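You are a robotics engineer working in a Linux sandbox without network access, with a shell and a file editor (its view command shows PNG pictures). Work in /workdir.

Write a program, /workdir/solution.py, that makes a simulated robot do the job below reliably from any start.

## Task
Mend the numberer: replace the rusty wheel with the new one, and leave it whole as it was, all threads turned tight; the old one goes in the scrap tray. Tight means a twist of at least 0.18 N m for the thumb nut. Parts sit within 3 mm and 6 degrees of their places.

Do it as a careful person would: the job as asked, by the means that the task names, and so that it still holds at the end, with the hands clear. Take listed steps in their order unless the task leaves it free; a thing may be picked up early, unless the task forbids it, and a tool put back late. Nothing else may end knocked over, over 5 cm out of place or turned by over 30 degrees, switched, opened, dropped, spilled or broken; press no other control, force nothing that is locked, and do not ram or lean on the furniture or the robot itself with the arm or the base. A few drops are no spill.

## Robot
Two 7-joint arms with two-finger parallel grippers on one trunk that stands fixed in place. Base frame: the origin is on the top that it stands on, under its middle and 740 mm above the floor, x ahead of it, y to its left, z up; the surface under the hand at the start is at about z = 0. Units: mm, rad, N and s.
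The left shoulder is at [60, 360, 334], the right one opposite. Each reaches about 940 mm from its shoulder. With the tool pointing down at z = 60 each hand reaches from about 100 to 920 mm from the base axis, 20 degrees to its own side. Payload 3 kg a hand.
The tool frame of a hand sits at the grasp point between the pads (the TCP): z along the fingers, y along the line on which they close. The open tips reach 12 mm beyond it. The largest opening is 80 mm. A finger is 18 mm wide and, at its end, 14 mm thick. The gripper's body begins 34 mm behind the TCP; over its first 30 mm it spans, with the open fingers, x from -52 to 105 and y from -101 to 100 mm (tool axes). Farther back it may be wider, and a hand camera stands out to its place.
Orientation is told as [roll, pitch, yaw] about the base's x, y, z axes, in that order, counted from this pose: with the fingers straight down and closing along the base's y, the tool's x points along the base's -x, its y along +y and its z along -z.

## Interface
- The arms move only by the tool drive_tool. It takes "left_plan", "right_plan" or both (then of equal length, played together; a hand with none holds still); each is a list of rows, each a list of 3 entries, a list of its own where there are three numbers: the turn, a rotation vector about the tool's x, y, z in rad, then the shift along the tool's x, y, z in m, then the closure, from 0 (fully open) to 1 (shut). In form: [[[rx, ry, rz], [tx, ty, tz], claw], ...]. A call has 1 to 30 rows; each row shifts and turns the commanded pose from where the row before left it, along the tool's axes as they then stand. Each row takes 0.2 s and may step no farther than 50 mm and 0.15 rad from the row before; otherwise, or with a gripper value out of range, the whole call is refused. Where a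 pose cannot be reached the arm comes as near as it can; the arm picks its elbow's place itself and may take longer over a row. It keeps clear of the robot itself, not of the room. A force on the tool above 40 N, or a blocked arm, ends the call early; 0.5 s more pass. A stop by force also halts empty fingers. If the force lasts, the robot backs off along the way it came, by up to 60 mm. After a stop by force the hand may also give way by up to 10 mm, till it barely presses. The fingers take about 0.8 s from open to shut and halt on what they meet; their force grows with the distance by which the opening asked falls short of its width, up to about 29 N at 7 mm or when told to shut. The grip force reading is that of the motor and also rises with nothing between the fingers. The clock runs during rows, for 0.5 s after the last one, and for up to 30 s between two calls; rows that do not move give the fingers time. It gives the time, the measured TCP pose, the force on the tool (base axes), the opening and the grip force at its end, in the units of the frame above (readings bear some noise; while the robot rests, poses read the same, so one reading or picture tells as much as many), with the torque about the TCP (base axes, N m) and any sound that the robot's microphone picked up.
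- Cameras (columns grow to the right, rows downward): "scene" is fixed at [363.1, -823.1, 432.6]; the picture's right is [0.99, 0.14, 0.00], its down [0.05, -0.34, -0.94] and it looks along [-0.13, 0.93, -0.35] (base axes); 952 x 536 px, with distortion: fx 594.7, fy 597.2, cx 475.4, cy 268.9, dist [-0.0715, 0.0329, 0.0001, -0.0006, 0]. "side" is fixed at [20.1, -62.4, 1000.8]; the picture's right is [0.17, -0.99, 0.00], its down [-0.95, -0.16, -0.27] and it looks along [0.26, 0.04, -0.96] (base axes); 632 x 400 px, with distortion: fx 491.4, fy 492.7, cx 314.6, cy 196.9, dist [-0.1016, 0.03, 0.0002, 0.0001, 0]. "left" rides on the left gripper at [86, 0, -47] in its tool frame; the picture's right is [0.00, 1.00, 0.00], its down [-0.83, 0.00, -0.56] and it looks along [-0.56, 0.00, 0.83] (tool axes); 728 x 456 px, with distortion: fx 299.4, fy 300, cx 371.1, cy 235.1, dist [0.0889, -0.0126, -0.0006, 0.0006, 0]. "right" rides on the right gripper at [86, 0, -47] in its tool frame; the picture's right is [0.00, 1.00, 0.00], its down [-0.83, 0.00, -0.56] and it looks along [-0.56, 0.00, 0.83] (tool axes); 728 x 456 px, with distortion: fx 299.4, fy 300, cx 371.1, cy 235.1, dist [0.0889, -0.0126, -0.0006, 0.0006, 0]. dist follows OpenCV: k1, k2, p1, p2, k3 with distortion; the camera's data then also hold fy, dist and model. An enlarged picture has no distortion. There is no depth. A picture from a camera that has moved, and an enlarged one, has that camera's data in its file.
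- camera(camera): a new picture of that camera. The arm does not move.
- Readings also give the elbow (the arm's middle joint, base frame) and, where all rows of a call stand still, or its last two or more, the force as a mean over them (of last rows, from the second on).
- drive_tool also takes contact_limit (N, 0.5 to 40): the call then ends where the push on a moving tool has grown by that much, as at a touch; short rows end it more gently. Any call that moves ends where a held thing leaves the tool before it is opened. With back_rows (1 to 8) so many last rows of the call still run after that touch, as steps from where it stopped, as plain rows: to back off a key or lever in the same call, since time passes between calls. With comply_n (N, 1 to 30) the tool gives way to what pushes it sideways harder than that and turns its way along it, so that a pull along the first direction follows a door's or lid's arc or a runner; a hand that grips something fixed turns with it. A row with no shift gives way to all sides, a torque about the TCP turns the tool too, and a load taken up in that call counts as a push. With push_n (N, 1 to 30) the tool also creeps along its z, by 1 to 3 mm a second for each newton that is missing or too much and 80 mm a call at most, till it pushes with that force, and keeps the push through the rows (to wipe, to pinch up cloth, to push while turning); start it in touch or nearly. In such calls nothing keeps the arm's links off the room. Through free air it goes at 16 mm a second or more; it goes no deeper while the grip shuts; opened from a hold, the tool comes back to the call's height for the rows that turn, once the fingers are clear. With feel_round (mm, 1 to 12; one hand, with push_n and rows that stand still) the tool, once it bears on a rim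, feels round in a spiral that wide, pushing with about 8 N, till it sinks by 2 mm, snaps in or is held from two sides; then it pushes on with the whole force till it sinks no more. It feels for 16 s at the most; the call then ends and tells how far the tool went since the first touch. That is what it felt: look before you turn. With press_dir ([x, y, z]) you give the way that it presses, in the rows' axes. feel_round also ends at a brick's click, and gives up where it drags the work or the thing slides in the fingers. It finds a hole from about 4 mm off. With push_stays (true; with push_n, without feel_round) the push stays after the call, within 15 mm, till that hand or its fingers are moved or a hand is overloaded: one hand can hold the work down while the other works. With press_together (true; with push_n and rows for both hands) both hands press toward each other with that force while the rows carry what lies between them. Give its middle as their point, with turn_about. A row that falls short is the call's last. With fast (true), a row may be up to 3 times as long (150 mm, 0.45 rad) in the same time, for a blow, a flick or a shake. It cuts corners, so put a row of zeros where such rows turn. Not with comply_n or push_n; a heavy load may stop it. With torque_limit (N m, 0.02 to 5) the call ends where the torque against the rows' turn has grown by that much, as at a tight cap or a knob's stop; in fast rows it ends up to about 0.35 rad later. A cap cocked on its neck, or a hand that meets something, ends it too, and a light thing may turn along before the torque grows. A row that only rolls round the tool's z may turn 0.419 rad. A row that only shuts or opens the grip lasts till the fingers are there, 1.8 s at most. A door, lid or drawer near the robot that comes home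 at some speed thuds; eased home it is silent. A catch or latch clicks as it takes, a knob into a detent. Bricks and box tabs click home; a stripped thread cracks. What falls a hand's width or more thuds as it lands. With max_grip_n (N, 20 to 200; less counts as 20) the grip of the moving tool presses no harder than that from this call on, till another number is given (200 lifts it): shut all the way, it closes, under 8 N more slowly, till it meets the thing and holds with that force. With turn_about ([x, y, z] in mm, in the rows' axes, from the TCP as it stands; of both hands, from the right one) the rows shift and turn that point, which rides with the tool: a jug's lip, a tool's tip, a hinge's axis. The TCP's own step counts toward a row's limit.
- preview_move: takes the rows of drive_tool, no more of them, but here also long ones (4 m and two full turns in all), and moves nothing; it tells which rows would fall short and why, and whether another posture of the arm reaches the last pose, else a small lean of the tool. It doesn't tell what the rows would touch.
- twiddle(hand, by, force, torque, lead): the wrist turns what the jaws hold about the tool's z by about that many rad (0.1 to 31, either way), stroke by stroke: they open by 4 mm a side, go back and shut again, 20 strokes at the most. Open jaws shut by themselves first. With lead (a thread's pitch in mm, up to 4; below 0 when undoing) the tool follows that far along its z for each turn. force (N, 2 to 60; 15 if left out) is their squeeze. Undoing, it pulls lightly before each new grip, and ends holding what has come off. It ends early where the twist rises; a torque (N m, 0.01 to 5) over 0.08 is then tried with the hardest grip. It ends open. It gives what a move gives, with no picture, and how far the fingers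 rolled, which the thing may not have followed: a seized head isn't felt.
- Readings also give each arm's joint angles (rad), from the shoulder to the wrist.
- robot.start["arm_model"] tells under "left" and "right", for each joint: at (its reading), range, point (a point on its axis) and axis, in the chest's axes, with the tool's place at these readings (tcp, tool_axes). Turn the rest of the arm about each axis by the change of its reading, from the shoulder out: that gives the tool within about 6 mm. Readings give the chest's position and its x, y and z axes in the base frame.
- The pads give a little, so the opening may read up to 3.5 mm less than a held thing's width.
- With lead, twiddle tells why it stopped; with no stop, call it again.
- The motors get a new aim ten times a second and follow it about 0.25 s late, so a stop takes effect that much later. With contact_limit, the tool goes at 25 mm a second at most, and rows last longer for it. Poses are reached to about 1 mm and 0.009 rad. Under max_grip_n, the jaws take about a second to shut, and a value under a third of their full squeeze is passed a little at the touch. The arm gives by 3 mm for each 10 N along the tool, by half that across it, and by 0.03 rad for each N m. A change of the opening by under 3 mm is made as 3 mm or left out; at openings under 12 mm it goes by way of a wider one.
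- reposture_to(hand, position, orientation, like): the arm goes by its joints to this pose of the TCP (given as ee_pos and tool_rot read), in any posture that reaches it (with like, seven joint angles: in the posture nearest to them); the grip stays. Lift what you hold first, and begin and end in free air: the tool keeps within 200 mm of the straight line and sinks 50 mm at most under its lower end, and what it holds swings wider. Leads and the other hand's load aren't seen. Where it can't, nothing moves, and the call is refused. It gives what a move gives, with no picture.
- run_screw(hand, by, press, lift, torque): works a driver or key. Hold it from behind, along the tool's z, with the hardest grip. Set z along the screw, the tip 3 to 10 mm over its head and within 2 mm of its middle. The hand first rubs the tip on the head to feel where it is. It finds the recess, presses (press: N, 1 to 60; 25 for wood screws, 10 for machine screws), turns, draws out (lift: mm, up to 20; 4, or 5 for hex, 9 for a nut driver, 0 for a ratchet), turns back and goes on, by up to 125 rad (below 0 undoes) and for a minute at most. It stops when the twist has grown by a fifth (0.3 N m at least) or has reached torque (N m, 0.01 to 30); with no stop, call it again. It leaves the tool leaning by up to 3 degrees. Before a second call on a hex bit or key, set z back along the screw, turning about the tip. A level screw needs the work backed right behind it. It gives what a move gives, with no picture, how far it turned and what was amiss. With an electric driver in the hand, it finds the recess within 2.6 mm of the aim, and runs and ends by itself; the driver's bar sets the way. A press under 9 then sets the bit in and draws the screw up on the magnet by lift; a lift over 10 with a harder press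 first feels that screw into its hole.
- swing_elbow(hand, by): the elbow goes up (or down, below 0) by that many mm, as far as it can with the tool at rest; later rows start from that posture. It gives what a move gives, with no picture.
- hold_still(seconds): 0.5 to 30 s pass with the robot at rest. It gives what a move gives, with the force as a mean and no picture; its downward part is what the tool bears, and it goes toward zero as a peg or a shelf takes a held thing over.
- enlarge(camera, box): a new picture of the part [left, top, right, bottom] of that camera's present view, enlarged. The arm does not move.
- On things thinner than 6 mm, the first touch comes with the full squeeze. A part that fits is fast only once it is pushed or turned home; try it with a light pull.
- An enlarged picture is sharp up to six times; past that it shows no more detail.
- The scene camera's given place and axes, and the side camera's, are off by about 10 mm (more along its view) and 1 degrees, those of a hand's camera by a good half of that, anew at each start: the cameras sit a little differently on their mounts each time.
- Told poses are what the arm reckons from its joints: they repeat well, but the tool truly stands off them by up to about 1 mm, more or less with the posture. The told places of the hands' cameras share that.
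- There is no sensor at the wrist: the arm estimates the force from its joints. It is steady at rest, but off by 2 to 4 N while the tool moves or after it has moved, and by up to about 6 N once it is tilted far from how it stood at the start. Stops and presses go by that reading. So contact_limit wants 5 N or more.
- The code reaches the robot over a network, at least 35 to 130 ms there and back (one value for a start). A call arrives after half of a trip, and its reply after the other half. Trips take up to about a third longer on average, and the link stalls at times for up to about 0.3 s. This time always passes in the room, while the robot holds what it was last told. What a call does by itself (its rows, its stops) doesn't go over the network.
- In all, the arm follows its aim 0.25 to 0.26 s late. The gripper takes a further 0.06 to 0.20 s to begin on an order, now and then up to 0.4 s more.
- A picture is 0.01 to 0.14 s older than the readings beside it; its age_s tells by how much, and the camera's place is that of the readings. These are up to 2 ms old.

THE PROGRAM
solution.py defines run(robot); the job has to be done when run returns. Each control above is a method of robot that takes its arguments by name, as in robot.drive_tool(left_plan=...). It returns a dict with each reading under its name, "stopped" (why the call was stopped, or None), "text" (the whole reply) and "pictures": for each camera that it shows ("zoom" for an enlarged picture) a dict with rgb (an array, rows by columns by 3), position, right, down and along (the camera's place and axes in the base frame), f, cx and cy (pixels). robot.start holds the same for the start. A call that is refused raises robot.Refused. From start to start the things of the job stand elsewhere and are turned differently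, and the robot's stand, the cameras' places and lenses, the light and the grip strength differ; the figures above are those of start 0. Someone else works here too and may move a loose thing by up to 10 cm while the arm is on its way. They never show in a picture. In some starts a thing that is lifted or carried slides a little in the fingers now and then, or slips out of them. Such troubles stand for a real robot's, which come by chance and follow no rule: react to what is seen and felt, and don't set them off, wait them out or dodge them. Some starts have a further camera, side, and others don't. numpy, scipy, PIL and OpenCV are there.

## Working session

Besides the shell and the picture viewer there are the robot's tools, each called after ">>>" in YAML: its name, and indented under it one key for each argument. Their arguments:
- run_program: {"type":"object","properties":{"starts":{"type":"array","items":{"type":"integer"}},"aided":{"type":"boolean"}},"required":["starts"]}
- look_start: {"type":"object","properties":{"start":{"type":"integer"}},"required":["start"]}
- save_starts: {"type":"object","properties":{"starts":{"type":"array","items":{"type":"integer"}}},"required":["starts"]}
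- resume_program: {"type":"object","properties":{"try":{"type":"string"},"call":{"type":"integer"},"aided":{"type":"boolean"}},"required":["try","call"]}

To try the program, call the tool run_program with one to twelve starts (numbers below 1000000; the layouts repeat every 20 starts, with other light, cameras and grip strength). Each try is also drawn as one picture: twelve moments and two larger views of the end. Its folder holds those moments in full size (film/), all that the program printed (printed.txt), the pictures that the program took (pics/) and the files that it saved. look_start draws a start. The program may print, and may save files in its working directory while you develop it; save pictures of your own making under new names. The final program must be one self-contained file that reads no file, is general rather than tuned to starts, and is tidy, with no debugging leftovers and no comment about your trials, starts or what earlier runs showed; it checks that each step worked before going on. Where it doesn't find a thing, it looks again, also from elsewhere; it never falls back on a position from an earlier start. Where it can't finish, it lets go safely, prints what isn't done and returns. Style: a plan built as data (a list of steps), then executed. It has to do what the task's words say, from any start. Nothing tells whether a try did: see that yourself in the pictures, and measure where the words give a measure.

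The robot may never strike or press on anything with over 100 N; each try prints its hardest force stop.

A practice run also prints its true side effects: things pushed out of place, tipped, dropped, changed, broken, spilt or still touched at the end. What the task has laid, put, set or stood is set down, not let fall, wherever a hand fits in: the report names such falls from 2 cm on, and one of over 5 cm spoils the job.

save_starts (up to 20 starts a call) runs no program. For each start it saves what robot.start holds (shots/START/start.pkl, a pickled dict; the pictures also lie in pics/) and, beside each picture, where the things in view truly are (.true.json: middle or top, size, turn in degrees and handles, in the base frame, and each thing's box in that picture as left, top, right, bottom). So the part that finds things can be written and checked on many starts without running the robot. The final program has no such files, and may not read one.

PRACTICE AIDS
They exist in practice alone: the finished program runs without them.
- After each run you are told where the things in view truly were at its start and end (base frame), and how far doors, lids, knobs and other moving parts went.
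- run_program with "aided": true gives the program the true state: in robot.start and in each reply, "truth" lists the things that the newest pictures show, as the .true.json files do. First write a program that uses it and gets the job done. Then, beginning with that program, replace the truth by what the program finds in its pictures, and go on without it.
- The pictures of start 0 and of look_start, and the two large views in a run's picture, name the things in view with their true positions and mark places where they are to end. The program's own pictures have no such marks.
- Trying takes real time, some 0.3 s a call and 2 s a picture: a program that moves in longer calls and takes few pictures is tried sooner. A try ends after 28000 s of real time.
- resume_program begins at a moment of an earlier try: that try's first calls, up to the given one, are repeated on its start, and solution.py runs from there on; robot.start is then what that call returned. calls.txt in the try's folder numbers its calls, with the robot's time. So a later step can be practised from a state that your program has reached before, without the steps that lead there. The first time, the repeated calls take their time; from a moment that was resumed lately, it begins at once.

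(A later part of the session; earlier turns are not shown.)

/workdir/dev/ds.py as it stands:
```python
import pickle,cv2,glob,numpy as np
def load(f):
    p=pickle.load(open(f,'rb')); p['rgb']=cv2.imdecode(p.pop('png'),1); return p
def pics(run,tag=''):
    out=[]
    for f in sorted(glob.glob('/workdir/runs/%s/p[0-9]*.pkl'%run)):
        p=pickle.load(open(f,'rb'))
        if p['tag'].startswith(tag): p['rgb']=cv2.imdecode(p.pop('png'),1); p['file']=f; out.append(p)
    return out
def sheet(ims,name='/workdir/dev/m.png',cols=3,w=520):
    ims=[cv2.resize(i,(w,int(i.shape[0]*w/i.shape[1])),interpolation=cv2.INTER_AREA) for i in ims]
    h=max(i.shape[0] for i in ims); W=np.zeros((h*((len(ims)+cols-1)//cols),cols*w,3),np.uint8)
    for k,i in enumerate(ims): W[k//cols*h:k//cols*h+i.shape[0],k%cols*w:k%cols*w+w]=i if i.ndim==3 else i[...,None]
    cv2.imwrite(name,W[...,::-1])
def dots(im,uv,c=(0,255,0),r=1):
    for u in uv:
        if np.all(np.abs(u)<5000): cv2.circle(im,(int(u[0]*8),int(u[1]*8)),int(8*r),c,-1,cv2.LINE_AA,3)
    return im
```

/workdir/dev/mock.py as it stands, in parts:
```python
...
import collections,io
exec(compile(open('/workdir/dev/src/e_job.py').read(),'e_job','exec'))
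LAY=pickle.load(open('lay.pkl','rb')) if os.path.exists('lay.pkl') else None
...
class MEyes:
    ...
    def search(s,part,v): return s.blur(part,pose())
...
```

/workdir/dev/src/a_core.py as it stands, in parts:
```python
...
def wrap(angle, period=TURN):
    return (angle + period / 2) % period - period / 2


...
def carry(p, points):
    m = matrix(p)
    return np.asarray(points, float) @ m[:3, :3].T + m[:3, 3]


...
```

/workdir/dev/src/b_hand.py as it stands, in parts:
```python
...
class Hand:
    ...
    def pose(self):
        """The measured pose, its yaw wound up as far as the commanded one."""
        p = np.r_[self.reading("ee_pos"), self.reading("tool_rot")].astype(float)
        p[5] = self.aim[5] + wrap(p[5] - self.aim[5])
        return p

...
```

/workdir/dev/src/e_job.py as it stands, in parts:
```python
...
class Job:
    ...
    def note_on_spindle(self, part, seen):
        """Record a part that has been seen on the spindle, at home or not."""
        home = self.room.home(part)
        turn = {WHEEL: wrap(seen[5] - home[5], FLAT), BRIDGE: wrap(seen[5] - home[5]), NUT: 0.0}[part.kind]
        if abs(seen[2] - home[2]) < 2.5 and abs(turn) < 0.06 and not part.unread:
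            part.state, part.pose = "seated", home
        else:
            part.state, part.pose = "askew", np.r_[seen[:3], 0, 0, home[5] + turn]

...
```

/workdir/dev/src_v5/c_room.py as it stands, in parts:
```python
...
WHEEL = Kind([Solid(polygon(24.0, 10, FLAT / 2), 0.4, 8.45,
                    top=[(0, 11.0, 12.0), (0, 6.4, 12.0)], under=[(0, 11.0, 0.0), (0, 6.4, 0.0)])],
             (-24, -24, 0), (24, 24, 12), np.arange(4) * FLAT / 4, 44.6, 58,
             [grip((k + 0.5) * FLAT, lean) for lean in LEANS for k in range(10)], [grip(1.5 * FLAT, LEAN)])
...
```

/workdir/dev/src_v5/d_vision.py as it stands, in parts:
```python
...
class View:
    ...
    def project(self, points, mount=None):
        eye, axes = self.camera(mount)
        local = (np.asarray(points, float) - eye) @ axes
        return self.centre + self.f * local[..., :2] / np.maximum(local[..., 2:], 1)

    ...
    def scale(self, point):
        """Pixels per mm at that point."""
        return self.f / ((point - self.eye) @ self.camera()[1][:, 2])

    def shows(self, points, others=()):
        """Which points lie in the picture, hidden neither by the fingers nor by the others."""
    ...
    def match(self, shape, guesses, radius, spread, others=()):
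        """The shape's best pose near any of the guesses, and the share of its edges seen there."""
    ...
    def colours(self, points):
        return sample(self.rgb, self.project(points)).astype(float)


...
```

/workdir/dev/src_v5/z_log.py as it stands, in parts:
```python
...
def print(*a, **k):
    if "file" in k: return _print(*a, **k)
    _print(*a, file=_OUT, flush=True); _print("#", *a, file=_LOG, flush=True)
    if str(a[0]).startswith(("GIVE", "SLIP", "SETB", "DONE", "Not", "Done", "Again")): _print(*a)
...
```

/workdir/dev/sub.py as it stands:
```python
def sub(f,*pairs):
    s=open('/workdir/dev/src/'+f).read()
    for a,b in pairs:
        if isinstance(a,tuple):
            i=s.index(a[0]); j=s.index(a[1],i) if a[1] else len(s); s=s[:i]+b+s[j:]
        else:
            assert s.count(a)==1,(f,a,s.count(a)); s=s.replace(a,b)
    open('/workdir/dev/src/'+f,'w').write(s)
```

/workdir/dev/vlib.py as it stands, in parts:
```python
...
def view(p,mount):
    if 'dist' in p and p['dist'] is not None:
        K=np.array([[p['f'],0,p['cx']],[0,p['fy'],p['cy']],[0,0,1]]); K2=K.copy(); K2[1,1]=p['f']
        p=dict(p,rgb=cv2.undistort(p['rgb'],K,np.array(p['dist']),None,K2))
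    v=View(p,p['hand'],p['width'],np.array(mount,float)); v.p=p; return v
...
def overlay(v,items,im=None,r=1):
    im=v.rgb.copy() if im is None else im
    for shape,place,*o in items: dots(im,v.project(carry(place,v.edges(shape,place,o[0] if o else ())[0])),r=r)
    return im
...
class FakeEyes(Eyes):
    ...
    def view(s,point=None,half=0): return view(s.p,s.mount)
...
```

```bash
cd /workdir; grep -n -B3 -A4 "no clear way" runs/037_start66/moves.txt | cut -c1-200 | head -40; echo ......; grep -B6 -A3 "has left" runs/037_start66/moves.txt | cut -c1-280; sed -n '/wheel 4 has left/,$p' runs/037_start66/out.txt | head -50; echo ......72; grep -B3 -A4 "no clear way" runs/037_start72/moves.txt | cut -c1-200 | head -24;  grep -B4 -A1 "has left" runs/037_start72/moves.txt | cut -c1-280; sed -n '/wheel 4 has left/,$p' runs/037_start72/out.txt | head -30
```

```text
317-#    digits 2 0 [0.24 0.32]
318-#    in_hand True [ 0.68  0.08 -3.26  0.18  0.   -0.  ] unread
319-512.8 driveR [] [ 360. -450.  550.    0.    0.    0.] err [0.  0.2 0.1] [0. 0. 2.] F [-0.6, 0.1, -0.8] w 58.6 E [ -93. -397.  620.] Q [ 0.12 -0.75 -0.24  2.15 -0.16  1.72 -0.09]   
320:# Again, as there is no clear way for the hand.
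321-# STEP back_off 511.4
322-# STEP locate ('wheel 4', 'held', 'unread') 511.4
323-# STEP turn_over ('wheel 4', 'held', 'unread') 511.4
324-513.6 reposture [] [350.   -20.   260.    -1.57  -0.6    0.  ] err [ 0.3 -0.3  0.3] [4. 5. 0.] F [-1.1, 3.5, -0.1] w 44.2 E [117. 320. 653.] Q [ 0.51 -0.04  0.08  2.73  2.12  1.33 -1.78]   [([350.
--
326-#    digits 2 0 [0.24 0.32]
327-#    in_hand True [ 0.14 -0.1   0.26 -0.04  0.    0.  ] unread
328-514.8 driveR [] [ 360. -450.  550.    0.    0.    0.] err [0.  0.2 0.1] [0. 0. 2.] F [-0.6, 0.2, -0.7] w 58.6 E [ -93. -397.  620.] Q [ 0.12 -0.75 -0.24  2.15 -0.16  1.72 -0.09]   
329:# Again, as there is no clear way for the hand.
330-# STEP back_off 513.6
331-516.1 reposture [] [350.   -16.   260.    -1.26  -0.42  -0.16] err [ 0.6 -0.3  0.3] [-3.  1. -2.] F [-0.4, 3.7, -1.7] w 44.2 E [ 84. 340. 659.] Q [ 0.65 -0.16  0.02  2.7   1.96  0.99 -1.43]   [([3
332-517.5 reposture [] [350.   -12.   260.    -0.94  -0.24  -0.32] err [ 0.4 -0.1  0.2] [-4. -2. -1.] F [1.1, 0.7, -0.5] w 44.2 E [ 72. 347. 660.] Q [ 0.72 -0.2   0.02  2.63  1.54  0.75 -0.96]   [([34
333-519.1 reposture [] [350.    -8.   260.    -0.63  -0.06  -0.48] err [0.2 0.4 0.1] [-4.  0. -2.] F [1.0, 1.6, -0.7] w 44.2 E [ 76. 344. 660.] Q [ 0.76 -0.19  0.01  2.55  0.93  0.76 -0.43]   [([347.0
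--
346-#    digits 2 0 [0.24 0.37]
347-#    in_hand True [-0.86  0.51 -1.9  -4.48  0.   -0.  ] unread
348-532.5 driveR [] [ 360. -450.  550.    0.    0.    0.] err [0.  0.1 0. ] [0. 0. 2.] F [-0.4, -0.1, -0.7] w 58.6 E [ -93. -397.  620.] Q [ 0.12 -0.75 -0.24  2.15 -0.16  1.72 -0.09]   
349:# Again, as there is no clear way for the hand.
350-# STEP back_off 531.4
351-533.8 reposture [] [350.   -16.   260.    -1.26  -0.42  -0.16] err [0.1 0.2 0.1] [ 1. -3. -4.] F [-0.4, 1.8, 1.3] w 44.2 E [ 84. 341. 659.] Q [ 0.67 -0.16  0.    2.7   1.96  0.98 -1.44]   [([350.0
352-535.3 reposture [] [350.   -12.   260.    -0.94  -0.24  -0.32] err [ 0.3  0.2 -0.2] [-2. -3. -2.] F [-0.3, 0.3, -2.6] w 44.2 E [ 70. 345. 660.] Q [ 0.68 -0.2   0.07  2.63  1.55  0.76 -0.96]   [([3
353-536.9 reposture [] [350.    -8.   260.    -0.63  -0.06  -0.48] err [-0.1  0.2  0.5] [-2.  1.  4.] F [-1.2, 1.0, -2.5] w 44.2 E [ 74. 343. 660.] Q [ 0.72 -0.19  0.04  2.55  0.94  0.76 -0.42]   [([3
--
366-#    digits 2 0 [0.26 0.36]
367-#    in_hand True [ 0.69 -0.41 -0.26 -0.29  0.    0.  ] unread
368-549.9 driveR [] [ 360. -450.  550.    0.    0.    0.] err [0.  0.1 0. ] [0. 0. 2.] F [-0.4, 0.2, -0.7] w 58.6 E [ -93. -397.  620.] Q [ 0.11 -0.75 -0.24  2.15 -0.16  1.72 -0.09]   
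369:# Again, as there is no clear way for the hand.
370-# STEP back_off 548.8
371-551.2 reposture [] [350.   -16.   260.    -1.26  -0.42  -0.16] err [ 0.   0.  -0.4] [-0. -2. -2.] F [-0.3, 1.9, -0.6] w 44.2 E [ 85. 342. 659.] Q [ 0.71 -0.16 -0.04  2.7   1.96  0.98 -1.44]   [([3
372-552.6 reposture [] [350.   -12.   260.    -0.94  -0.24  -0.32] err [0.5 0.3 0.5] [ 1.  3. -1.] F [-1.3, 2.1, -1.1] w 44.2 E [ 71. 347. 660.] Q [ 0.72 -0.2   0.03  2.63  1.53  0.75 -0.94]   [([348.
373-554.2 reposture [] [350.    -8.   260.    -0.63  -0.06  -0.48] err [ 0.  -0.2 -0.1] [ 0. -1.  0.] F [-1.3, 0.7, 0.3] w 44.2 E [ 76. 344. 660.] Q [ 0.75 -0.19  0.02  2.55  0.93  0.76 -0.42]   [([34
--
386-#    digits 2 0 [0.24 0.37]
387-#    in_hand True [-0.28  0.02 -0.08 -0.13  0.    0.  ] unread
388-567.3 driveR [] [ 360. -450.  550.    0.    0.    0.] err [0.  0.1 0. ] [0. 0. 2.] F [-0.5, 0.0, -0.8] w 58.6 E [ -93. -397.  620.] Q [ 0.11 -0.75 -0.24  2.15 -0.16  1.72 -0.09]   
389:# Again, as there is no clear way for the hand.
......
643.0 reposture [] [350.    -4.   260.    -0.31   0.12  -0.64] err [ 0.6  0.2 -0.4] [-4. -3.  1.] F [0.5, 0.8, -0.7] w 44.2 E [ 90. 323. 657.] Q [ 0.66 -0.11  0.13  2.4   0.42  0.97 -0.09]   [([345.0, -6.0, 244.0], -45.0, 37)]
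644.2 reposture [] [350.    0.  260.    0.    0.3  -0.8] err [ 0.1  0.2 -0.6] [ 0.  4. -3.] F [-0.1, 0.0, -1.0] w 44.2 E [113. 295. 650.] Q [0.69 0.01 0.2  2.21 0.02 1.22 0.07]   [([346.0, 5.0, 244.0], -46.0, 42)]
645.4 reposture [] [350.    0.  330.    0.    0.3  -0.8] err [-0.2 -0.5  0.1] [-2.  2. -3.] F [-0.4, -0.9, -0.7] w 44.2 E [ 98. 313. 655.] Q [ 0.89 -0.07 -0.    2.11  0.03  1.4   0.07]   [([345.0, 4.0, 314.0], -46.0, 42)]
# STEP locate ('wheel 4', 'held', 'unread') 645.4
# STEP turn_over ('wheel 4', 'held', 'unread') 645.4
646.5 reposture [] [351.8   -1.3  289.8   -0.     0.31  -0.8 ] err [0. 0. 0.] [0. 0. 0.] F [-1.4, -1.6, 1.4] w 0.0 E [108. 302. 652.] Q [ 0.87 -0.02  0.01  2.16  0.03  1.31  0.07] stopped (left hand): the held thing left the tool; the commanded pose is now the measured one [('hea
# Again, as the wheel 4 has left the fingers.
# STEP back_off 646.5
647.9 drive [] [351.8   -1.3  289.8   -0.     0.31  -0.8 ] err [ 0.  -0.2  0.3] [0. 0. 0.] F [-1.5, -1.4, 1.4] w 43.4 E [108. 302. 652.] Q [ 0.87 -0.02  0.01  2.16  0.03  1.31  0.07]   
648.9 drive [] [351.8   -1.3  330.    -0.     0.31  -0.8 ] err [ 0.3 -0.2  0.4] [ 0. -2.  0.] F [0.2, -0.2, -0.3] w 43.4 E [100. 311. 654.] Q [ 0.87 -0.06  0.01  2.1   0.03  1.41  0.07]   
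Again, as the wheel 4 has left the fingers.
STEP back_off 646.5
STEP locate ('wheel 4', 'lost', 'unread') 649.7
   pic 35 on_spindle
   fit [334.12 -74.03  57.93  -0.01  -0.04  -3.13] 0.0  from [335.11 -74.7   66.    -3.14]
   fit [330.69 -74.58  92.21  -0.02   0.02  -2.54] 0.26  from [335.11 -74.7   90.    -3.14]
   pic 36 locate
    find_tray [265.58 168.88   0.     0.     0.     1.28]
   pic 37 search
   fit [116.54 173.78  -0.    -0.    -0.     0.19] 0.19  from [120. 180.   0.   0.]
   pic 38 search
   fit [317.08 207.33  -0.     0.     0.     0.3 ] 0.0  from [342. 189.   0.   0.]
   pic 39 search
   fit [ 503.19 -137.31   -0.     -0.     -0.     -0.  ] 0.15  from [ 480. -144.    0.    0.]
   pic 40 search
   fit [ 370.64 -219.      0.01    0.     -0.      0.04] 0.0  from [ 384. -198.    0.    0.]
   pic 41 search
   fit [500.76 -94.69  -0.     0.     0.     0.47] 0.04  from [474. -99.   0.   0.]
   pic 42 search
   fit [295.31 110.21   0.    -0.    -0.     0.64] 0.0  from [318. 111.   0.   0.]
   pic 43 search
   fit [352.04 -72.15  17.5    0.    -0.     0.16] 0.15  from [353.11 -74.68  17.5    0.  ]
   pic 44 search
   fit [216.28 132.37   4.01  -0.     0.     1.38] 0.0  from [265.58 168.88   4.     1.28]
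   pic 45 locate
    find_tray [266.98 168.5    0.    -0.     0.     1.28]
   pic 46 search
   fit [ 90.51 189.94  -0.     0.     0.     0.41] 0.16  from [ 90. 201.   0.   0.]
   pic 47 search
   fit [242.64  90.23   0.     0.    -0.     0.26] 0.03  from [219.  93.   0.   0.]
   pic 48 search
   fit [ 482.05 -147.99    0.      0.     -0.     -0.  ] 0.07  from [ 480. -129.    0.    0.]
   pic 49 search
   fit [ 358.38 -215.19    0.     -0.      0.      0.31] 0.19  from [ 360. -198.    0.    0.]
   pic 50 search
   fit [ 411.47 -325.27    0.04   -0.     -0.     -0.01] 0.91  from [ 387. -300.    0.    0.]
STEP pick ('wheel 4', 'loose', 'unread') 669.0
   pic 51 sight
   fit [ 410.23 -324.51    0.05   -0.     -0.      0.01] 0.92  from [ 411.47 -325.27    0.     -0.01]
STEP turn_over ('wheel 4', 'held', 'unread') 691.9
   pic 52 in_hand
   digits 2 6 [0.58 0.88]
   in_hand True [   0.98    0.21   -2.42    1.06    0.   -214.88] 
STEP locate ('wheel 4', 'lost', '') 736.5
   pic 53 locate
    find_tray [267.21 167.54   0.     0.     0.     1.27]
   pic 54 search
   fit [103.66 177.82  -0.03  -0.     0.     0.41] 0.19  from [ 90. 192.   0.   0.]
   pic 55 search
   fit [ 284.22 -300.59   -0.07    0.     -0.     -0.02] 0.89 OVER from [ 282. -309.    0.    0.]
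......72
487.1 drive [] [161.66 172.7   16.12  -0.     0.5   -0.95] err [ 0.04 -0.3  -0.12] [-2. -2.  1.] F [-1.2, 1.2, 0.2] w 44.4 E [137. 230. 624.] Q [1.02 0.23 0.04 2.91 0.09 0.5  0.01]   
488.5 drive [] [161.66 172.7   56.12  -0.     0.5   -0.95] err [-0.16 -0.2  -0.12] [-2. -2.  1.] F [-0.1, 0.3, -1.9] w 44.4 E [107. 279. 647.] Q [1.01 0.04 0.04 2.95 0.08 0.65 0.02]   [([160.0, 175.0,
# STEP turn_over ('wheel 4', 'held', 'unread') 488.5
# Again, as there is no clear way for the hand.
# STEP back_off 488.5
491.9 drive [] [161.66 172.7  180.    -0.     0.5   -0.95] err [0.74 0.   0.8 ] [-2. -1.  3.] F [-0.7, 0.2, -1.7] w 44.4 E [ 23. 419. 653.] Q [ 1.03 -0.47  0.01  2.94  0.05  1.17  0.05]   [([161.0, 17
# STEP locate ('wheel 4', 'held', 'unread') 491.9
# STEP turn_over ('wheel 4', 'held', 'unread') 491.9
# Again, as there is no clear way for the hand.
# STEP back_off 491.9
493.1 reposture [] [209.3  129.52 180.8   -0.     0.45  -0.91] err [ 0.2   0.08 -0.4 ] [ 2. -2. -1.] F [0.5, 0.1, -1.8] w 44.4 E [ 53. 372. 660.] Q [ 0.98 -0.3  -0.01  2.79  0.03  1.1   0.04]   [([208
494.2 reposture [] [256.2   86.35 180.8   -0.     0.4   -0.87] err [-0.3  -0.05 -0.3 ] [ 5. -1.  3.] F [-2.0, 0.7, -2.2] w 44.4 E [ 82. 332. 659.] Q [ 0.96 -0.15 -0.02  2.63  0.02  1.06  0.05]   [([25
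495.3 reposture [] [303.1   43.18 180.8   -0.     0.35  -0.84] err [-0.3   0.12 -0.5 ] [-2. -3.  1.] F [-0.8, 1.1, -0.7] w 44.4 E [109. 297. 651.] Q [ 0.94 -0.01 -0.03  2.47  0.03  1.03  0.05]   [([30
707.2 drive [] [ 162.66 -174.82   36.12   -0.      0.66    0.32] err [ 0.54 -0.18 -0.22] [-1.  0.  1.] F [-1.6, 0.0, -1.5] w 58.4 E [149. 133. 551.] Q [1.17 0.59 0.08 2.11 1.01 0.75 0.69]   
709.9 drive ['contact_limit'] [ 162.67 -174.84   16.12   -0.      0.66    0.32] err [ 0.33 -0.66 -0.12] [-1. -2.  1.] F [-0.7, 0.6, 0.1] w 58.4 E [154. 123. 539.] Q [1.16 0.64 0.09 2.09 1.03 0.72 0.66]   
711.8 drive [] [ 162.67 -174.84   16.12   -0.      0.66    0.32] err [ 0.23 -0.66 -0.02] [ 1. -2.  3.] F [-0.7, 0.7, 0.3] w 44.4 E [154. 123. 539.] Q [1.16 0.64 0.09 2.09 1.03 0.73 0.66]   
713.1 drive [] [ 162.5  -174.3    52.3    -0.      0.66    0.32] err [0. 0. 0.] [0. 0. 0.] F [-1.9, -0.1, 0.0] w 0.0 E [146. 142. 562.] Q [1.17 0.55 0.08 2.13 1.   0.76 0.72] stopped in row 4 (left hand): the held thing left the tool; the commanded pose is now the measured one  
# Again, as the new wheel has left the fingers.
# STEP back_off 713.1
--
816.3 drive [] [ 258.88 -224.59   13.8     0.      0.     -1.58] err [ 0.22  0.19 -0.3 ] [-2. -0. -0.] F [1.4, -1.5, 1.0] w 44.4 E [148. 104. 516.] Q [ 1.24  0.72  0.    1.91  0.    0.51 -0.34]   
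817.7 drive [] [ 258.88 -224.59   53.8     0.      0.     -1.58] err [ 0.02  0.59 -0.4 ] [-2. -0. -0.] F [-1.2, -0.9, -2.7] w 44.4 E [138. 119. 540.] Q [ 1.26  0.63 -0.02  1.94  0.02  0.57 -0.35]   [([259.0, -224.0, 46.0], 54.0, 180)]
# STEP turn_over ('wheel 4', 'held', 'unread') 817.7
819.5 drive [] [ 258.8  -224.4   197.6     0.     -0.     -1.58] err [0. 0. 0.] [0. 0. 0.] F [0.1, -1.1, -0.3] w 34.5 E [121. 182. 601.] Q [ 1.24  0.36 -0.    1.95  0.    0.83 -0.34] stopped in row 5 (left hand): the held thing left the tool; the commanded pose is now the measure
# Again, as the wheel 4 has left the fingers.
# STEP back_off 819.5
Again, as the wheel 4 has left the fingers.
STEP back_off 819.5
STEP fit ('wheel 4', 'lost', 'unread') 820.9
STEP locate ('wheel 4', 'lost', 'unread') 820.9
   pic 50 on_spindle
   fit [283.79 -24.07  56.24  -0.06  -0.06   3.06] 0.72 OVER from [285.31 -25.19  66.     3.14]
   fit [280.37 -23.16  92.02  -0.03  -0.02   3.25] 0.22 OVER from [285.31 -25.19  90.     3.14]
   pic 51 locate
    find_tray None
   pic 52 search
   fit [ 313.44 -258.89   -0.05    0.     -0.      0.16] 0.6 OVER from [ 306. -258.    0.    0.]
STEP pick ('wheel 4', 'loose', 'unread') 833.6
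   pic 53 sight
   fit [ 312.47 -256.07   -0.07   -0.     -0.      0.26] 0.32 OVER from [ 313.44 -258.89    0.      0.16]
Again, as the wheel 4 is not where it was.
STEP back_off 846.2
STEP fit ('wheel 4', 'lost', 'unread') 857.1
STEP locate ('wheel 4', 'lost', 'unread') 857.1
   pic 54 locate
    find_tray [413.78 300.23   0.    -0.     0.     1.36]
   pic 55 search
   fit [ 311.   -259.07    0.02   -0.     -0.      0.13] 0.42 OVER from [ 303. -258.    0.    0.]
   pic 56 search
   fit [373.9  251.62  -0.    -0.     0.     0.05] 0.0 OVER from [366. 225.   0.   0.]
   pic 57 search
   fit [ 125.61 -344.37    0.      0.     -0.      0.27] 0.1 OVER from [ 141. -360.    0.    0.]
   pic 58 search
   fit [126.76 345.84  -0.     0.    -0.     0.46] 0.1 OVER from [141. 360.   0.   0.]
   pic 59 search
   fit [438.55 240.03   0.01   0.    -0.     0.33] 0.0 OVER from [432. 213.   0.   0.]
```

```bash
cd /workdir; sed -n "/STEP fit ('wheel 5'/,/STEP fit ('bridge'/p" runs/037_start80/out.txt | head -70; cat dev/vlib.py; cat dev/mont.py
```

```text
STEP fit ('wheel 5', 'loose', '') 802.6
STEP locate ('wheel 5', 'loose', '') 802.6
STEP pick ('wheel 5', 'loose', '') 802.6
   pic 49 sight
   fit [185.62  99.07  -0.25  -0.     0.    -1.88] 0.92  from [185.6   99.23   0.    -1.89]
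   pic 50 in_hand
   in_hand True [-1.15 -0.13  0.26 -1.53  0.83  0.54] 
STEP slip_on ('wheel 5', 'held', '') 821.9
    slip_on True
   pic 51 sight
   fit [284.74 -74.86  78.64   0.     0.    -3.23] 0.8  from [284.92 -74.86  78.    -3.14]
Again, as the wheel 5 does not sit in its place.
STEP back_off 831.6
STEP fit ('wheel 5', 'askew', '') 834.1
STEP locate ('wheel 5', 'askew', '') 834.1
STEP lift_off ('wheel 5', 'askew', '') 834.1
   pic 52 in_hand
   in_hand True [-1.6  -0.07 -0.68 -1.8   0.98  0.63] 
STEP slip_on ('wheel 5', 'held', '') 846.5
    slip_on True
   pic 53 sight
   fit [285.08 -74.49  78.36   0.     0.    -3.21] 0.79  from [284.92 -74.86  78.    -3.14]
Again, as the wheel 5 does not sit in its place.
STEP back_off 860.1
STEP fit ('wheel 5', 'askew', '') 869.6
STEP locate ('wheel 5', 'askew', '') 869.6
STEP lift_off ('wheel 5', 'askew', '') 869.6
   pic 54 in_hand
   in_hand True [-0.96 -0.2   0.04 -1.46  0.79  0.52] 
STEP slip_on ('wheel 5', 'held', '') 887.0
    slip_on True
   pic 55 sight
   fit [284.86 -75.07  78.43   0.     0.    -3.2 ] 0.81  from [284.92 -74.86  78.    -3.14]
STEP fit ('bridge', 'loose', '') 897.0
import sys,os,time; sys.path.insert(0,'/workdir/dev')
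from ds import *
for f in ('a_core','b_hand','c_room','d_vision','d_eyes'):
    if os.path.exists('/workdir/dev/src/%s.py'%f): exec(compile(open('/workdir/dev/src/%s.py'%f).read(),f,'exec'))
np.set_printoptions(precision=2,suppress=True,linewidth=220)
def view(p,mount):
    if 'dist' in p and p['dist'] is not None:
        K=np.array([[p['f'],0,p['cx']],[0,p['fy'],p['cy']],[0,0,1]]); K2=K.copy(); K2[1,1]=p['f']
        p=dict(p,rgb=cv2.undistort(p['rgb'],K,np.array(p['dist']),None,K2))
    v=View(p,p['hand'],p['width'],np.array(mount,float)); v.p=p; return v
def tposes(p,name):
    out=[]
    for t in p['truth']:
        if t['name']==name and 'centre' in t:
            c=np.array(t['centre']); yaw=math.radians(t['yaw'])
            if 'wheel' in name: q=pose(*(c-[0,0,6]),yaw=yaw+1.5*math.pi)
            elif 'bridge' in name: q=chain(pose(*c,yaw=yaw+math.pi/2),pose(-21,0,-4.5))
            elif 'nut' in name: q=pose(*(c-[0,0,8.5]),yaw=yaw)
            else: q=pose(*c[:2],yaw=yaw)
            out.append(q)
    return out
def overlay(v,items,im=None,r=1):
    im=v.rgb.copy() if im is None else im
    for shape,place,*o in items: dots(im,v.project(carry(place,v.edges(shape,place,o[0] if o else ())[0])),r=r)
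    return im
RUNS=[os.path.basename(r) for r in sorted(glob.glob('/workdir/runs/016*')+glob.glob('/workdir/runs/019*')) if not r.endswith('016_start5')]
SUR=['020_start%d'%k for k in range(10)]+['021_start%d'%k for k in range(10,20)]
class FakeHand:
    load=None; side='left'
class FakeEyes(Eyes):
    def __init__(s,room,mount=np.zeros(6)): s.room=room; s.hand=FakeHand(); s.mount=np.array(mount,float)
    def use(s,p): s.p=p; s.hand.pose=p['hand']; return s.view()
    def view(s,point=None,half=0): return view(s.p,s.mount)
def parts():
    return [Part('w%d'%i,WHEEL,pose(z=30+12*i,yaw=math.pi)) for i in range(5)]+[Part('bridge',BRIDGE,pose(z=91)),Part('nut',NUT,pose(z=100))]
def ttray(P):
    tt=[t_ for p in P for t_ in p['truth'] if 'tray' in t_['name']][0]; return pose(*(tt.get('top') or tt['centre'])[:2],yaw=math.radians(tt['yaw']))
import sys
from PIL import Image
out,cols,w=sys.argv[1],int(sys.argv[2]),int(sys.argv[3]); fs=sys.argv[4:]
rot=0
if fs[0]=='rot': rot=180; fs=fs[1:]
ims=[Image.open(f).convert('RGB').rotate(rot) for f in fs]
ims=[i.resize((w,int(i.height*w/i.width)),Image.LANCZOS) for i in ims]
h=max(i.height for i in ims)
W=Image.new('RGB',(cols*w,h*((len(ims)+cols-1)//cols)))
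for k,i in enumerate(ims): W.paste(i,(k%cols*w,k//cols*h))
W.save(out)
```

```bash
cd /workdir/dev; cat ds.py | head -40; cat > t55.py <<'E'
from vlib import *
def load(run,k):
    d=pickle.load(open('/workdir/runs/%s/p%03d.pkl'%(run,k),'rb')); d['rgb']=cv2.imdecode(d['png'],1); return d
if __name__=='__main__':
    ims=[]
    for k in (51,53,55):
        p=load('037_start80',k); print([(t['centre'],t['yaw']) for t in p['truth'] if t['name']=='wheel' and t['centre'][2]>55]); ims.append(p['rgb'])
    for run,ks in (('037_start72',(52,53,55)),('037_start66',(37,46,54))):
        for k in ks:
            p=load(run,k); ims.append(p['rgb'])
        print([(t['name'],t['centre'],t['yaw'],t['tilt']) for t in p['truth'] if 'centre' in t and t['centre'][2]<25])
    ims=[cv2.resize(i,(520,326)) for i in ims]
    cv2.imwrite('m.png',np.vstack([np.hstack(ims[i:i+3]) for i in (0,3,6)])[...,::-1])
E
python t55.py
```

```text
import pickle,cv2,glob,numpy as np
def load(f):
    p=pickle.load(open(f,'rb')); p['rgb']=cv2.imdecode(p.pop('png'),1); return p
def pics(run,tag=''):
    out=[]
    for f in sorted(glob.glob('/workdir/runs/%s/p[0-9]*.pkl'%run)):
        p=pickle.load(open(f,'rb'))
        if p['tag'].startswith(tag): p['rgb']=cv2.imdecode(p.pop('png'),1); p['file']=f; out.append(p)
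    return out
def sheet(ims,name='/workdir/dev/m.png',cols=3,w=520):
    ims=[cv2.resize(i,(w,int(i.shape[0]*w/i.shape[1])),interpolation=cv2.INTER_AREA) for i in ims]
    h=max(i.shape[0] for i in ims); W=np.zeros((h*((len(ims)+cols-1)//cols),cols*w,3),np.uint8)
    for k,i in enumerate(ims): W[k//cols*h:k//cols*h+i.shape[0],k%cols*w:k%cols*w+w]=i if i.ndim==3 else i[...,None]
    cv2.imwrite(name,W[...,::-1])
def dots(im,uv,c=(0,255,0),r=1):
    for u in uv:
        if np.all(np.abs(u)<5000): cv2.circle(im,(int(u[0]*8),int(u[1]*8)),int(8*r),c,-1,cv2.LINE_AA,3)
    return im
[([285.0, -76.0, 60.0], -90.0), ([285.0, -75.0, 72.0], -90.0), ([285.0, -75.0, 84.0], -90.0)]
[([285.0, -76.0, 60.0], -90.0), ([285.0, -75.0, 72.0], -90.0), ([285.0, -75.0, 84.0], -89.0)]
[([285.0, -76.0, 60.0], -90.0), ([285.0, -75.0, 72.0], -90.0), ([285.0, -76.0, 84.0], -90.0)]
[('wheel', [312.0, -255.0, 12.0], -43.0, 16), ('wheel', [259.0, 150.0, 6.0], -90.0, 0), ('brass bridge', [361.0, -276.0, 5.0], -90.0, 0), ('thumb nut', [302.0, -144.0, 9.0], 32.0, 180), ('rusty wheel', [412.0, 301.0, 10.0], -7.0, 0)]
[('wheel', [256.0, -203.0, 6.0], 120.0, 0), ('wheel', [107.0, 187.0, 22.0], -49.0, 90), ('wheel', [283.0, -301.0, 6.0], 89.0, 180), ('brass bridge', [386.0, -225.0, 5.0], -90.0, 0), ('thumb nut', [238.0, -102.0, 9.0], -36.0, 180), ('scrap tray', [266.0, 167.0, 16.0], -107.0, 0)]
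```

View /workdir/dev/m.png

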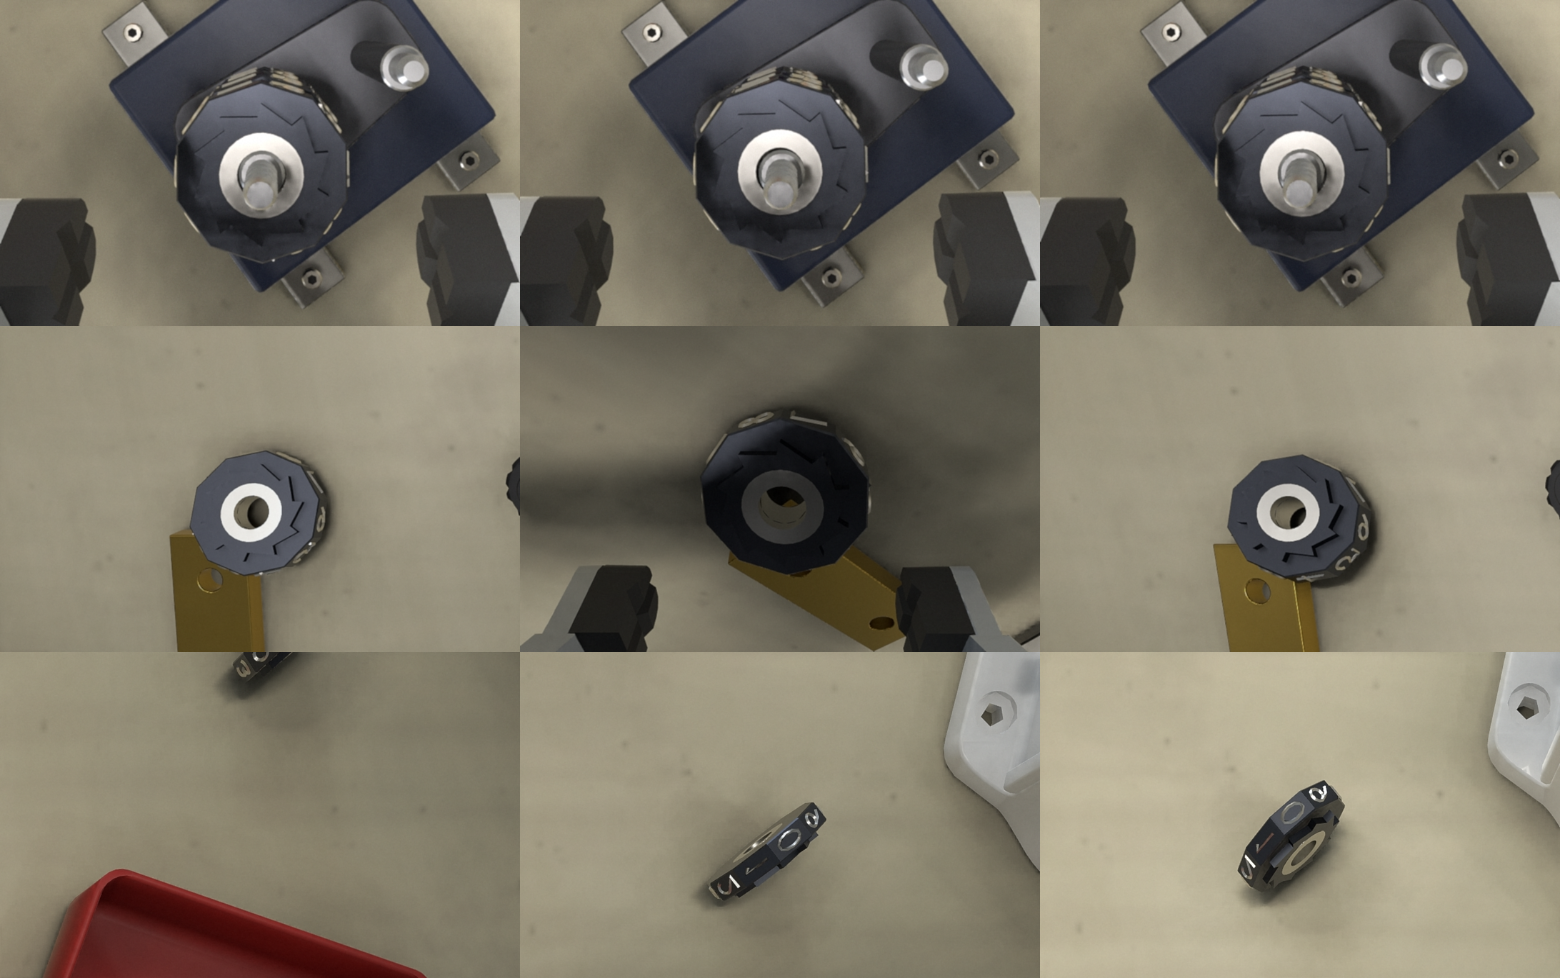

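```bash
cd /workdir/dev; cat > t56.py <<'E'
from vlib import *
import re
rows=[];ims=[]
for run in sorted(glob.glob('/workdir/runs/03[2-7]_*')):
    L=open(run+'/out.txt').read().splitlines()
    for i,l in enumerate(L):
        if l.strip()=='slip_on True' and 'wheel' in L[i-1] and 'sight' in L[i+1]:
            k=int(L[i+1].split()[1]); m=re.match(r'\s*fit \[(.*?)\] ([\d.]+).*from \[(.*?)\]',L[i+2]); a=np.array(m[1].split(),float); h=np.array(m[3].split(),float)
            p=pickle.load(open(run+'/p%03d.pkl'%k,'rb')); t=[t for t in p['truth'] if t['name']=='wheel' and abs(t['centre'][2]-6-h[2])<2]
            if t: rows.append((run,k,a,h,t[0]['yaw'],float(m[2]),math.degrees(wrap(a[5]-h[3]))-((t[0]['yaw']+90+18)%36-18)))
e=np.array([r[-1] for r in rows]); print(len(e),e.mean(),e.std(),np.sort(e).round(1)[[0,1,2,3,4,5,6,-4,-3,-2,-1]]); print(sorted(r[4] for r in rows)[::8],max(r[4] for r in rows))
pickle.dump(rows,open('seats.pkl','wb'))
for r in sorted(rows,key=lambda r:-abs(r[-1]))[:6]:
    print(r[0][-12:],*r[1:]); p=load(r[0]+'/p%03d.pkl'%r[1]); v=view(p,p['mount']); im=overlay(v,[(WHEEL.shape,r[2])],r=1.5)
    c=v.project(r[2][:3]).astype(int); ims.append(im[max(0,c[1]-220):c[1]+220,c[0]-220:c[0]+220])
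sheet(ims)
E
python t56.py
```

```text
112 -0.13942657195351402 1.2858831331006138 [-5.2 -5.  -3.4 -2.3 -2.3 -2.3 -1.7  2.3  2.9  3.4  4. ]
[-91.0, -90.0, -90.0, -90.0, -90.0, -90.0, -90.0, -90.0, -90.0, -90.0, -90.0, -90.0, -90.0, -90.0] -89.0
/037_start80 51 [284.74 -74.86  78.64   0.     0.    -3.23] [284.92 -74.86  78.    -3.14] -90.0 0.8 -5.156620156177401
/037_start80 53 [285.08 -74.49  78.36   0.     0.    -3.21] [284.92 -74.86  78.    -3.14] -89.0 0.79 -5.010704565915754
/034_start59 46 [234.8   24.68  65.96   0.     0.    -3.07] [235.04  25.07  66.    -3.14] -90.0 0.85 4.010704565915779
/032_start46 33 [334.54 -74.83  65.8    0.     0.    -3.08] [334.95 -74.79  66.    -3.14] -90.0 0.84 3.4377467707849423
/037_start80 55 [284.86 -75.07  78.43   0.     0.    -3.2 ] [284.92 -74.86  78.    -3.14] -90.0 0.81 -3.4377467707849423
/033_start52 44 [285.23 -24.38  77.8   -0.     0.    -3.09] [284.9  -24.77  78.    -3.14] -90.0 0.88 2.8647889756541316
```

View /workdir/dev/m.png

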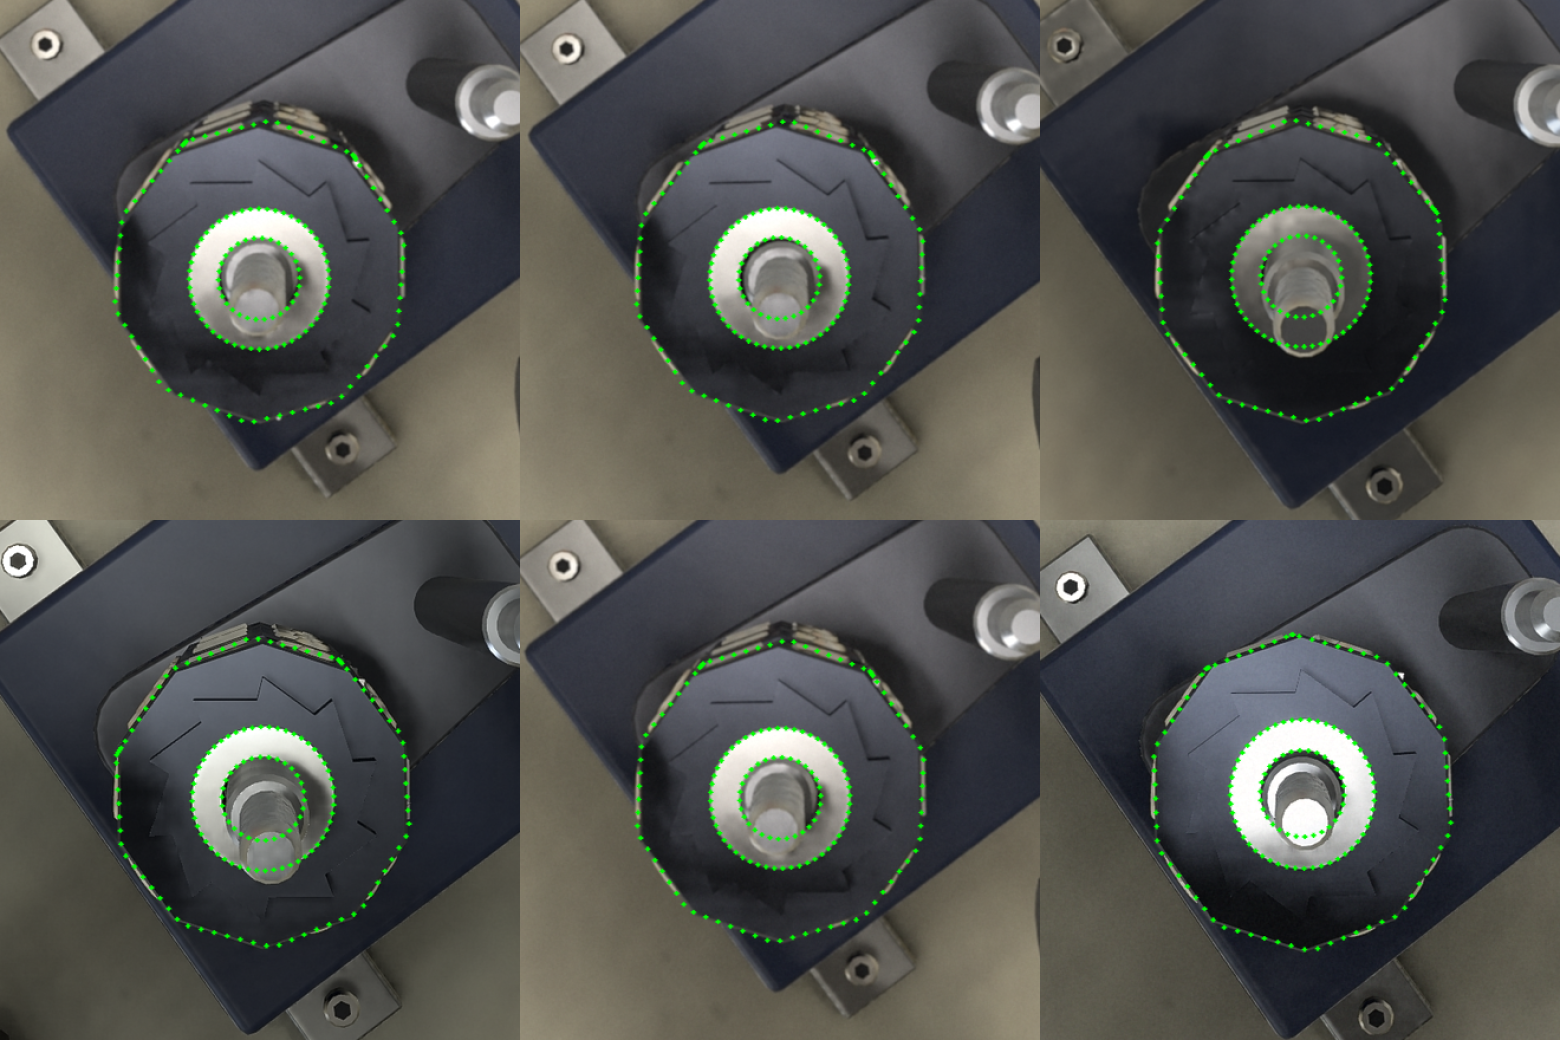

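```bash
cd /workdir/dev; python - <<'E'
from sub import sub
sub('e_job.py',('abs(turn) < 0.06 and','abs(turn) < 0.1 and'))
E
cat > t57.py <<'E'
import glob,re,pickle,numpy as np
for run in sorted(glob.glob('/workdir/runs/0[23][0-9]_*')):
    try: L=open(run+'/moves.txt').read().splitlines()
    except: continue
    last=None
    for i,l in enumerate(L):
        m=re.search(r'pic (\d+) ',l)
        if m: last=int(m[1])
        m=re.search(r'as the (.*) has left',l) or re.search(r'SLIP.*?(nut|bridge|wheel)',l)
        if m and last is not None:
            a=[x for x in L[:i] if re.match(r'[\d.]+ ',x)][-1]; aim=np.array(re.search(r'\] \[(.*?)\] err',a)[1].split(),float)
            try: P=[pickle.load(open(run+'/p%03d.pkl'%k,'rb')) for k in (last,last+1,last+2)]
            except: continue
            key='nut' if 'nut' in m[1] else 'bridge' if 'bridge' in m[1] else 'wheel'
            T=[[t for t in p['truth'] if key in t['name'] and 'centre' in t] for p in P]
            new=[t for t in T[2]+T[1] if not any(np.linalg.norm(np.subtract(t['centre'],u['centre']))<4 for u in T[0])]
            print(run[14:],m[1],aim[:3].round(),[(t['centre'],t['tilt'],round(np.hypot(*(aim[:2]-t['centre'][:2])))) for t in new[:1]])
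E
python t57.py
```

```text
025_start19 new wheel [214. -83.  54.] [([216.0, -78.0, 6.0], 0, 5)]
025_start3 bridge [ 300. -179.  146.] [([285.0, -173.0, 5.0], 180, 17)]
026_start1 bridge [ 235. -201.   53.] [([234.0, -201.0, 5.0], 0, 1)]
026_start1 wheel 4 [ 432. -250.   56.] [([437.0, -249.0, 6.0], 0, 5)]
026_start1 bridge [ 210. -124.   50.] []
026_start19 thumb nut [ 284. -150.   57.] [([284.0, -151.0, 9.0], 0, 1)]
026_start3 wheel 5 [312. -22. 152.] [([307.0, -16.0, 6.0], 0, 7)]
026_start3 wheel 5 [ 237. -199.   53.] [([235.0, -201.0, 6.0], 0, 3)]
026_start3 thumb nut [285. -75. 131.] [([288.0, -71.0, 9.0], 0, 5)]
026_start7 wheel 4 [334. -77. 126.] [([335.0, -75.0, 143.0], 0, 2)]
026_start7 new wheel [ 300. -160.  331.] [([299.0, -164.0, 8.0], 6, 4)]
028_start10 bridge [ 359. -297.  151.] [([363.0, -261.0, 5.0], 0, 36)]
028_start10 wheel 5 [333. -78. 131.] [([334.0, -74.0, 143.0], 0, 4)]
028_start15 new wheel [ 385. -275.   53.] [([388.0, -271.0, 6.0], 0, 5)]
028_start15 wheel 5 [258.  24. 150.] [([233.0, 23.0, 6.0], 180, 25)]
028_start15 wheel 5 [ 386. -274.   53.] []
028_start16 new wheel [ 354. -121.  151.] [([357.0, -124.0, 6.0], 0, 4)]
028_start18 wheel 4 [ 432. -302.   56.] []
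028_start18 bridge [ 384. -225.   53.] []
028_start4 wheel 3 [334. -77. 154.] []
028_start4 wheel 3 [334. -77.  98.] [([311.0, 191.0, 180.0], 0, 269)]
032_start43 wheel 4 [367.  31. 154.] [([371.0, 29.0, 6.0], 0, 5)]
032_start43 wheel 3 [383. -78.  98.] [([526.0, 163.0, 176.0], 2, 280)]
032_start43 new wheel [ 478. -184.   70.] [([480.0, -176.0, 6.0], 0, 9)]
032_start43 new wheel [ 407. -326.   56.] []
032_start44 new wheel [ 178. -130.   70.] [([178.0, -130.0, 6.0], 0, 1)]
032_start44 bridge [ 434. -299.   53.] [([435.0, -304.0, 5.0], 0, 5)]
032_start45 bridge [ 459. -300.  148.] [([459.0, -310.0, 5.0], 0, 10)]
032_start48 bridge [ 385. -274.  152.] [([379.0, -279.0, 5.0], 0, 8)]
032_start48 new wheel [ 280. -254.   54.] []
032_start48 bridge [ 379. -278.  134.] [([375.0, -290.0, 5.0], 0, 12)]
032_start49 wheel 3 [304. 197. 178.] [([343.0, 186.0, 10.0], 180, 41)]
033_start43 bridge [ 385. -226.  151.] [([366.0, -175.0, 5.0], 180, 54)]
033_start43 bridge [ 364. -224.   27.] [([381.0, -225.0, 5.0], 180, 17)]
033_start50 bridge [ 361. -325.  151.] [([361.0, -329.0, 5.0], 0, 4)]
033_start50 new wheel [ 168. -131.   70.] [([167.0, -130.0, 6.0], 0, 1)]
033_start50 new wheel [ 188. -152.  150.] []
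033_start50 new wheel [ 188. -150.   57.] []
033_start50 wheel 4 [187.   2. 150.] []
033_start52 wheel 4 [284. -27. 125.] [([285.0, -25.0, 142.0], 0, 2)]
033_start52 thumb nut [ 309. -101.  150.] [([310.0, -100.0, 9.0], 0, 2)]
034_start55 wheel 5 [258.  22.  56.] [([255.0, 24.0, 6.0], 0, 4)]
034_start59 thumb nut [ 285. -150.   49.] [([285.0, -150.0, 9.0], 0, 0)]
034_start72 bridge [306. -25. 151.] [([243.0, -116.0, 7.0], 5, 111)]
035_start57 bridge [ 396. -118.  150.] [([392.0, -122.0, 5.0], 0, 6)]
035_start58 bridge [460.  75.  54.] []
035_start59 new wheel [ 235. -104.   56.] []
035_start59 bridge [ 214. -111.  149.] [([213.0, -106.0, 5.0], 0, 5)]
036_start72 thumb nut [ 333. -154.  260.] [([41.0, -49.0, 15.0], 90, 310)]
037_start66 wheel 4 [352.  -1. 290.] [([107.0, 187.0, 22.0], 90, 309)]
037_start72 new wheel [ 162. -174.   52.] []
037_start72 wheel 4 [ 259. -224.  198.] [([312.0, -255.0, 12.0], 16, 61)]
```

```bash
cd /workdir/dev; cat > t58.py <<'E'
from vlib import *
ims=[]
for run in ('033_start43','025_start3'):
    got={0:[],180:[]}
    for p in pics(run):
        T=[t for t in p['truth'] if 'bridge' in t['name']]
        if T and p['tag'] in('sight','search','in_hand') and T[0]['tilt'] in (0,180):
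            v=view(p,p['mount']); c=np.array(T[0]['centre']); 
            if np.linalg.norm(v.eye-c)<190 and v.shows(c[None]+[0,0,5])[0] and v.scale(c)>4:
                y=math.radians(T[0]['yaw'])+math.pi/2; g=np.stack(np.meshgrid(np.arange(-46,46,.18),np.arange(-22,22,.18),4.5),-1)[:,:,0]
                im=v.colours(carry(pose(*c,yaw=y),g)).astype(np.uint8); cv2.putText(im,'%s %d %d'%(p['tag'],T[0]['tilt'],T[0]['yaw']),(4,16),0,.6,(0,255,0)); got[T[0]['tilt']].append(im)
    ims+=(got[0]*3)[:3]+(got[180]*3)[:3]; print(run,len(got[0]),len(got[180]))
sheet(ims)
E
python t58.py
```

```text
033_start43 1 6
025_start3 1 2
```

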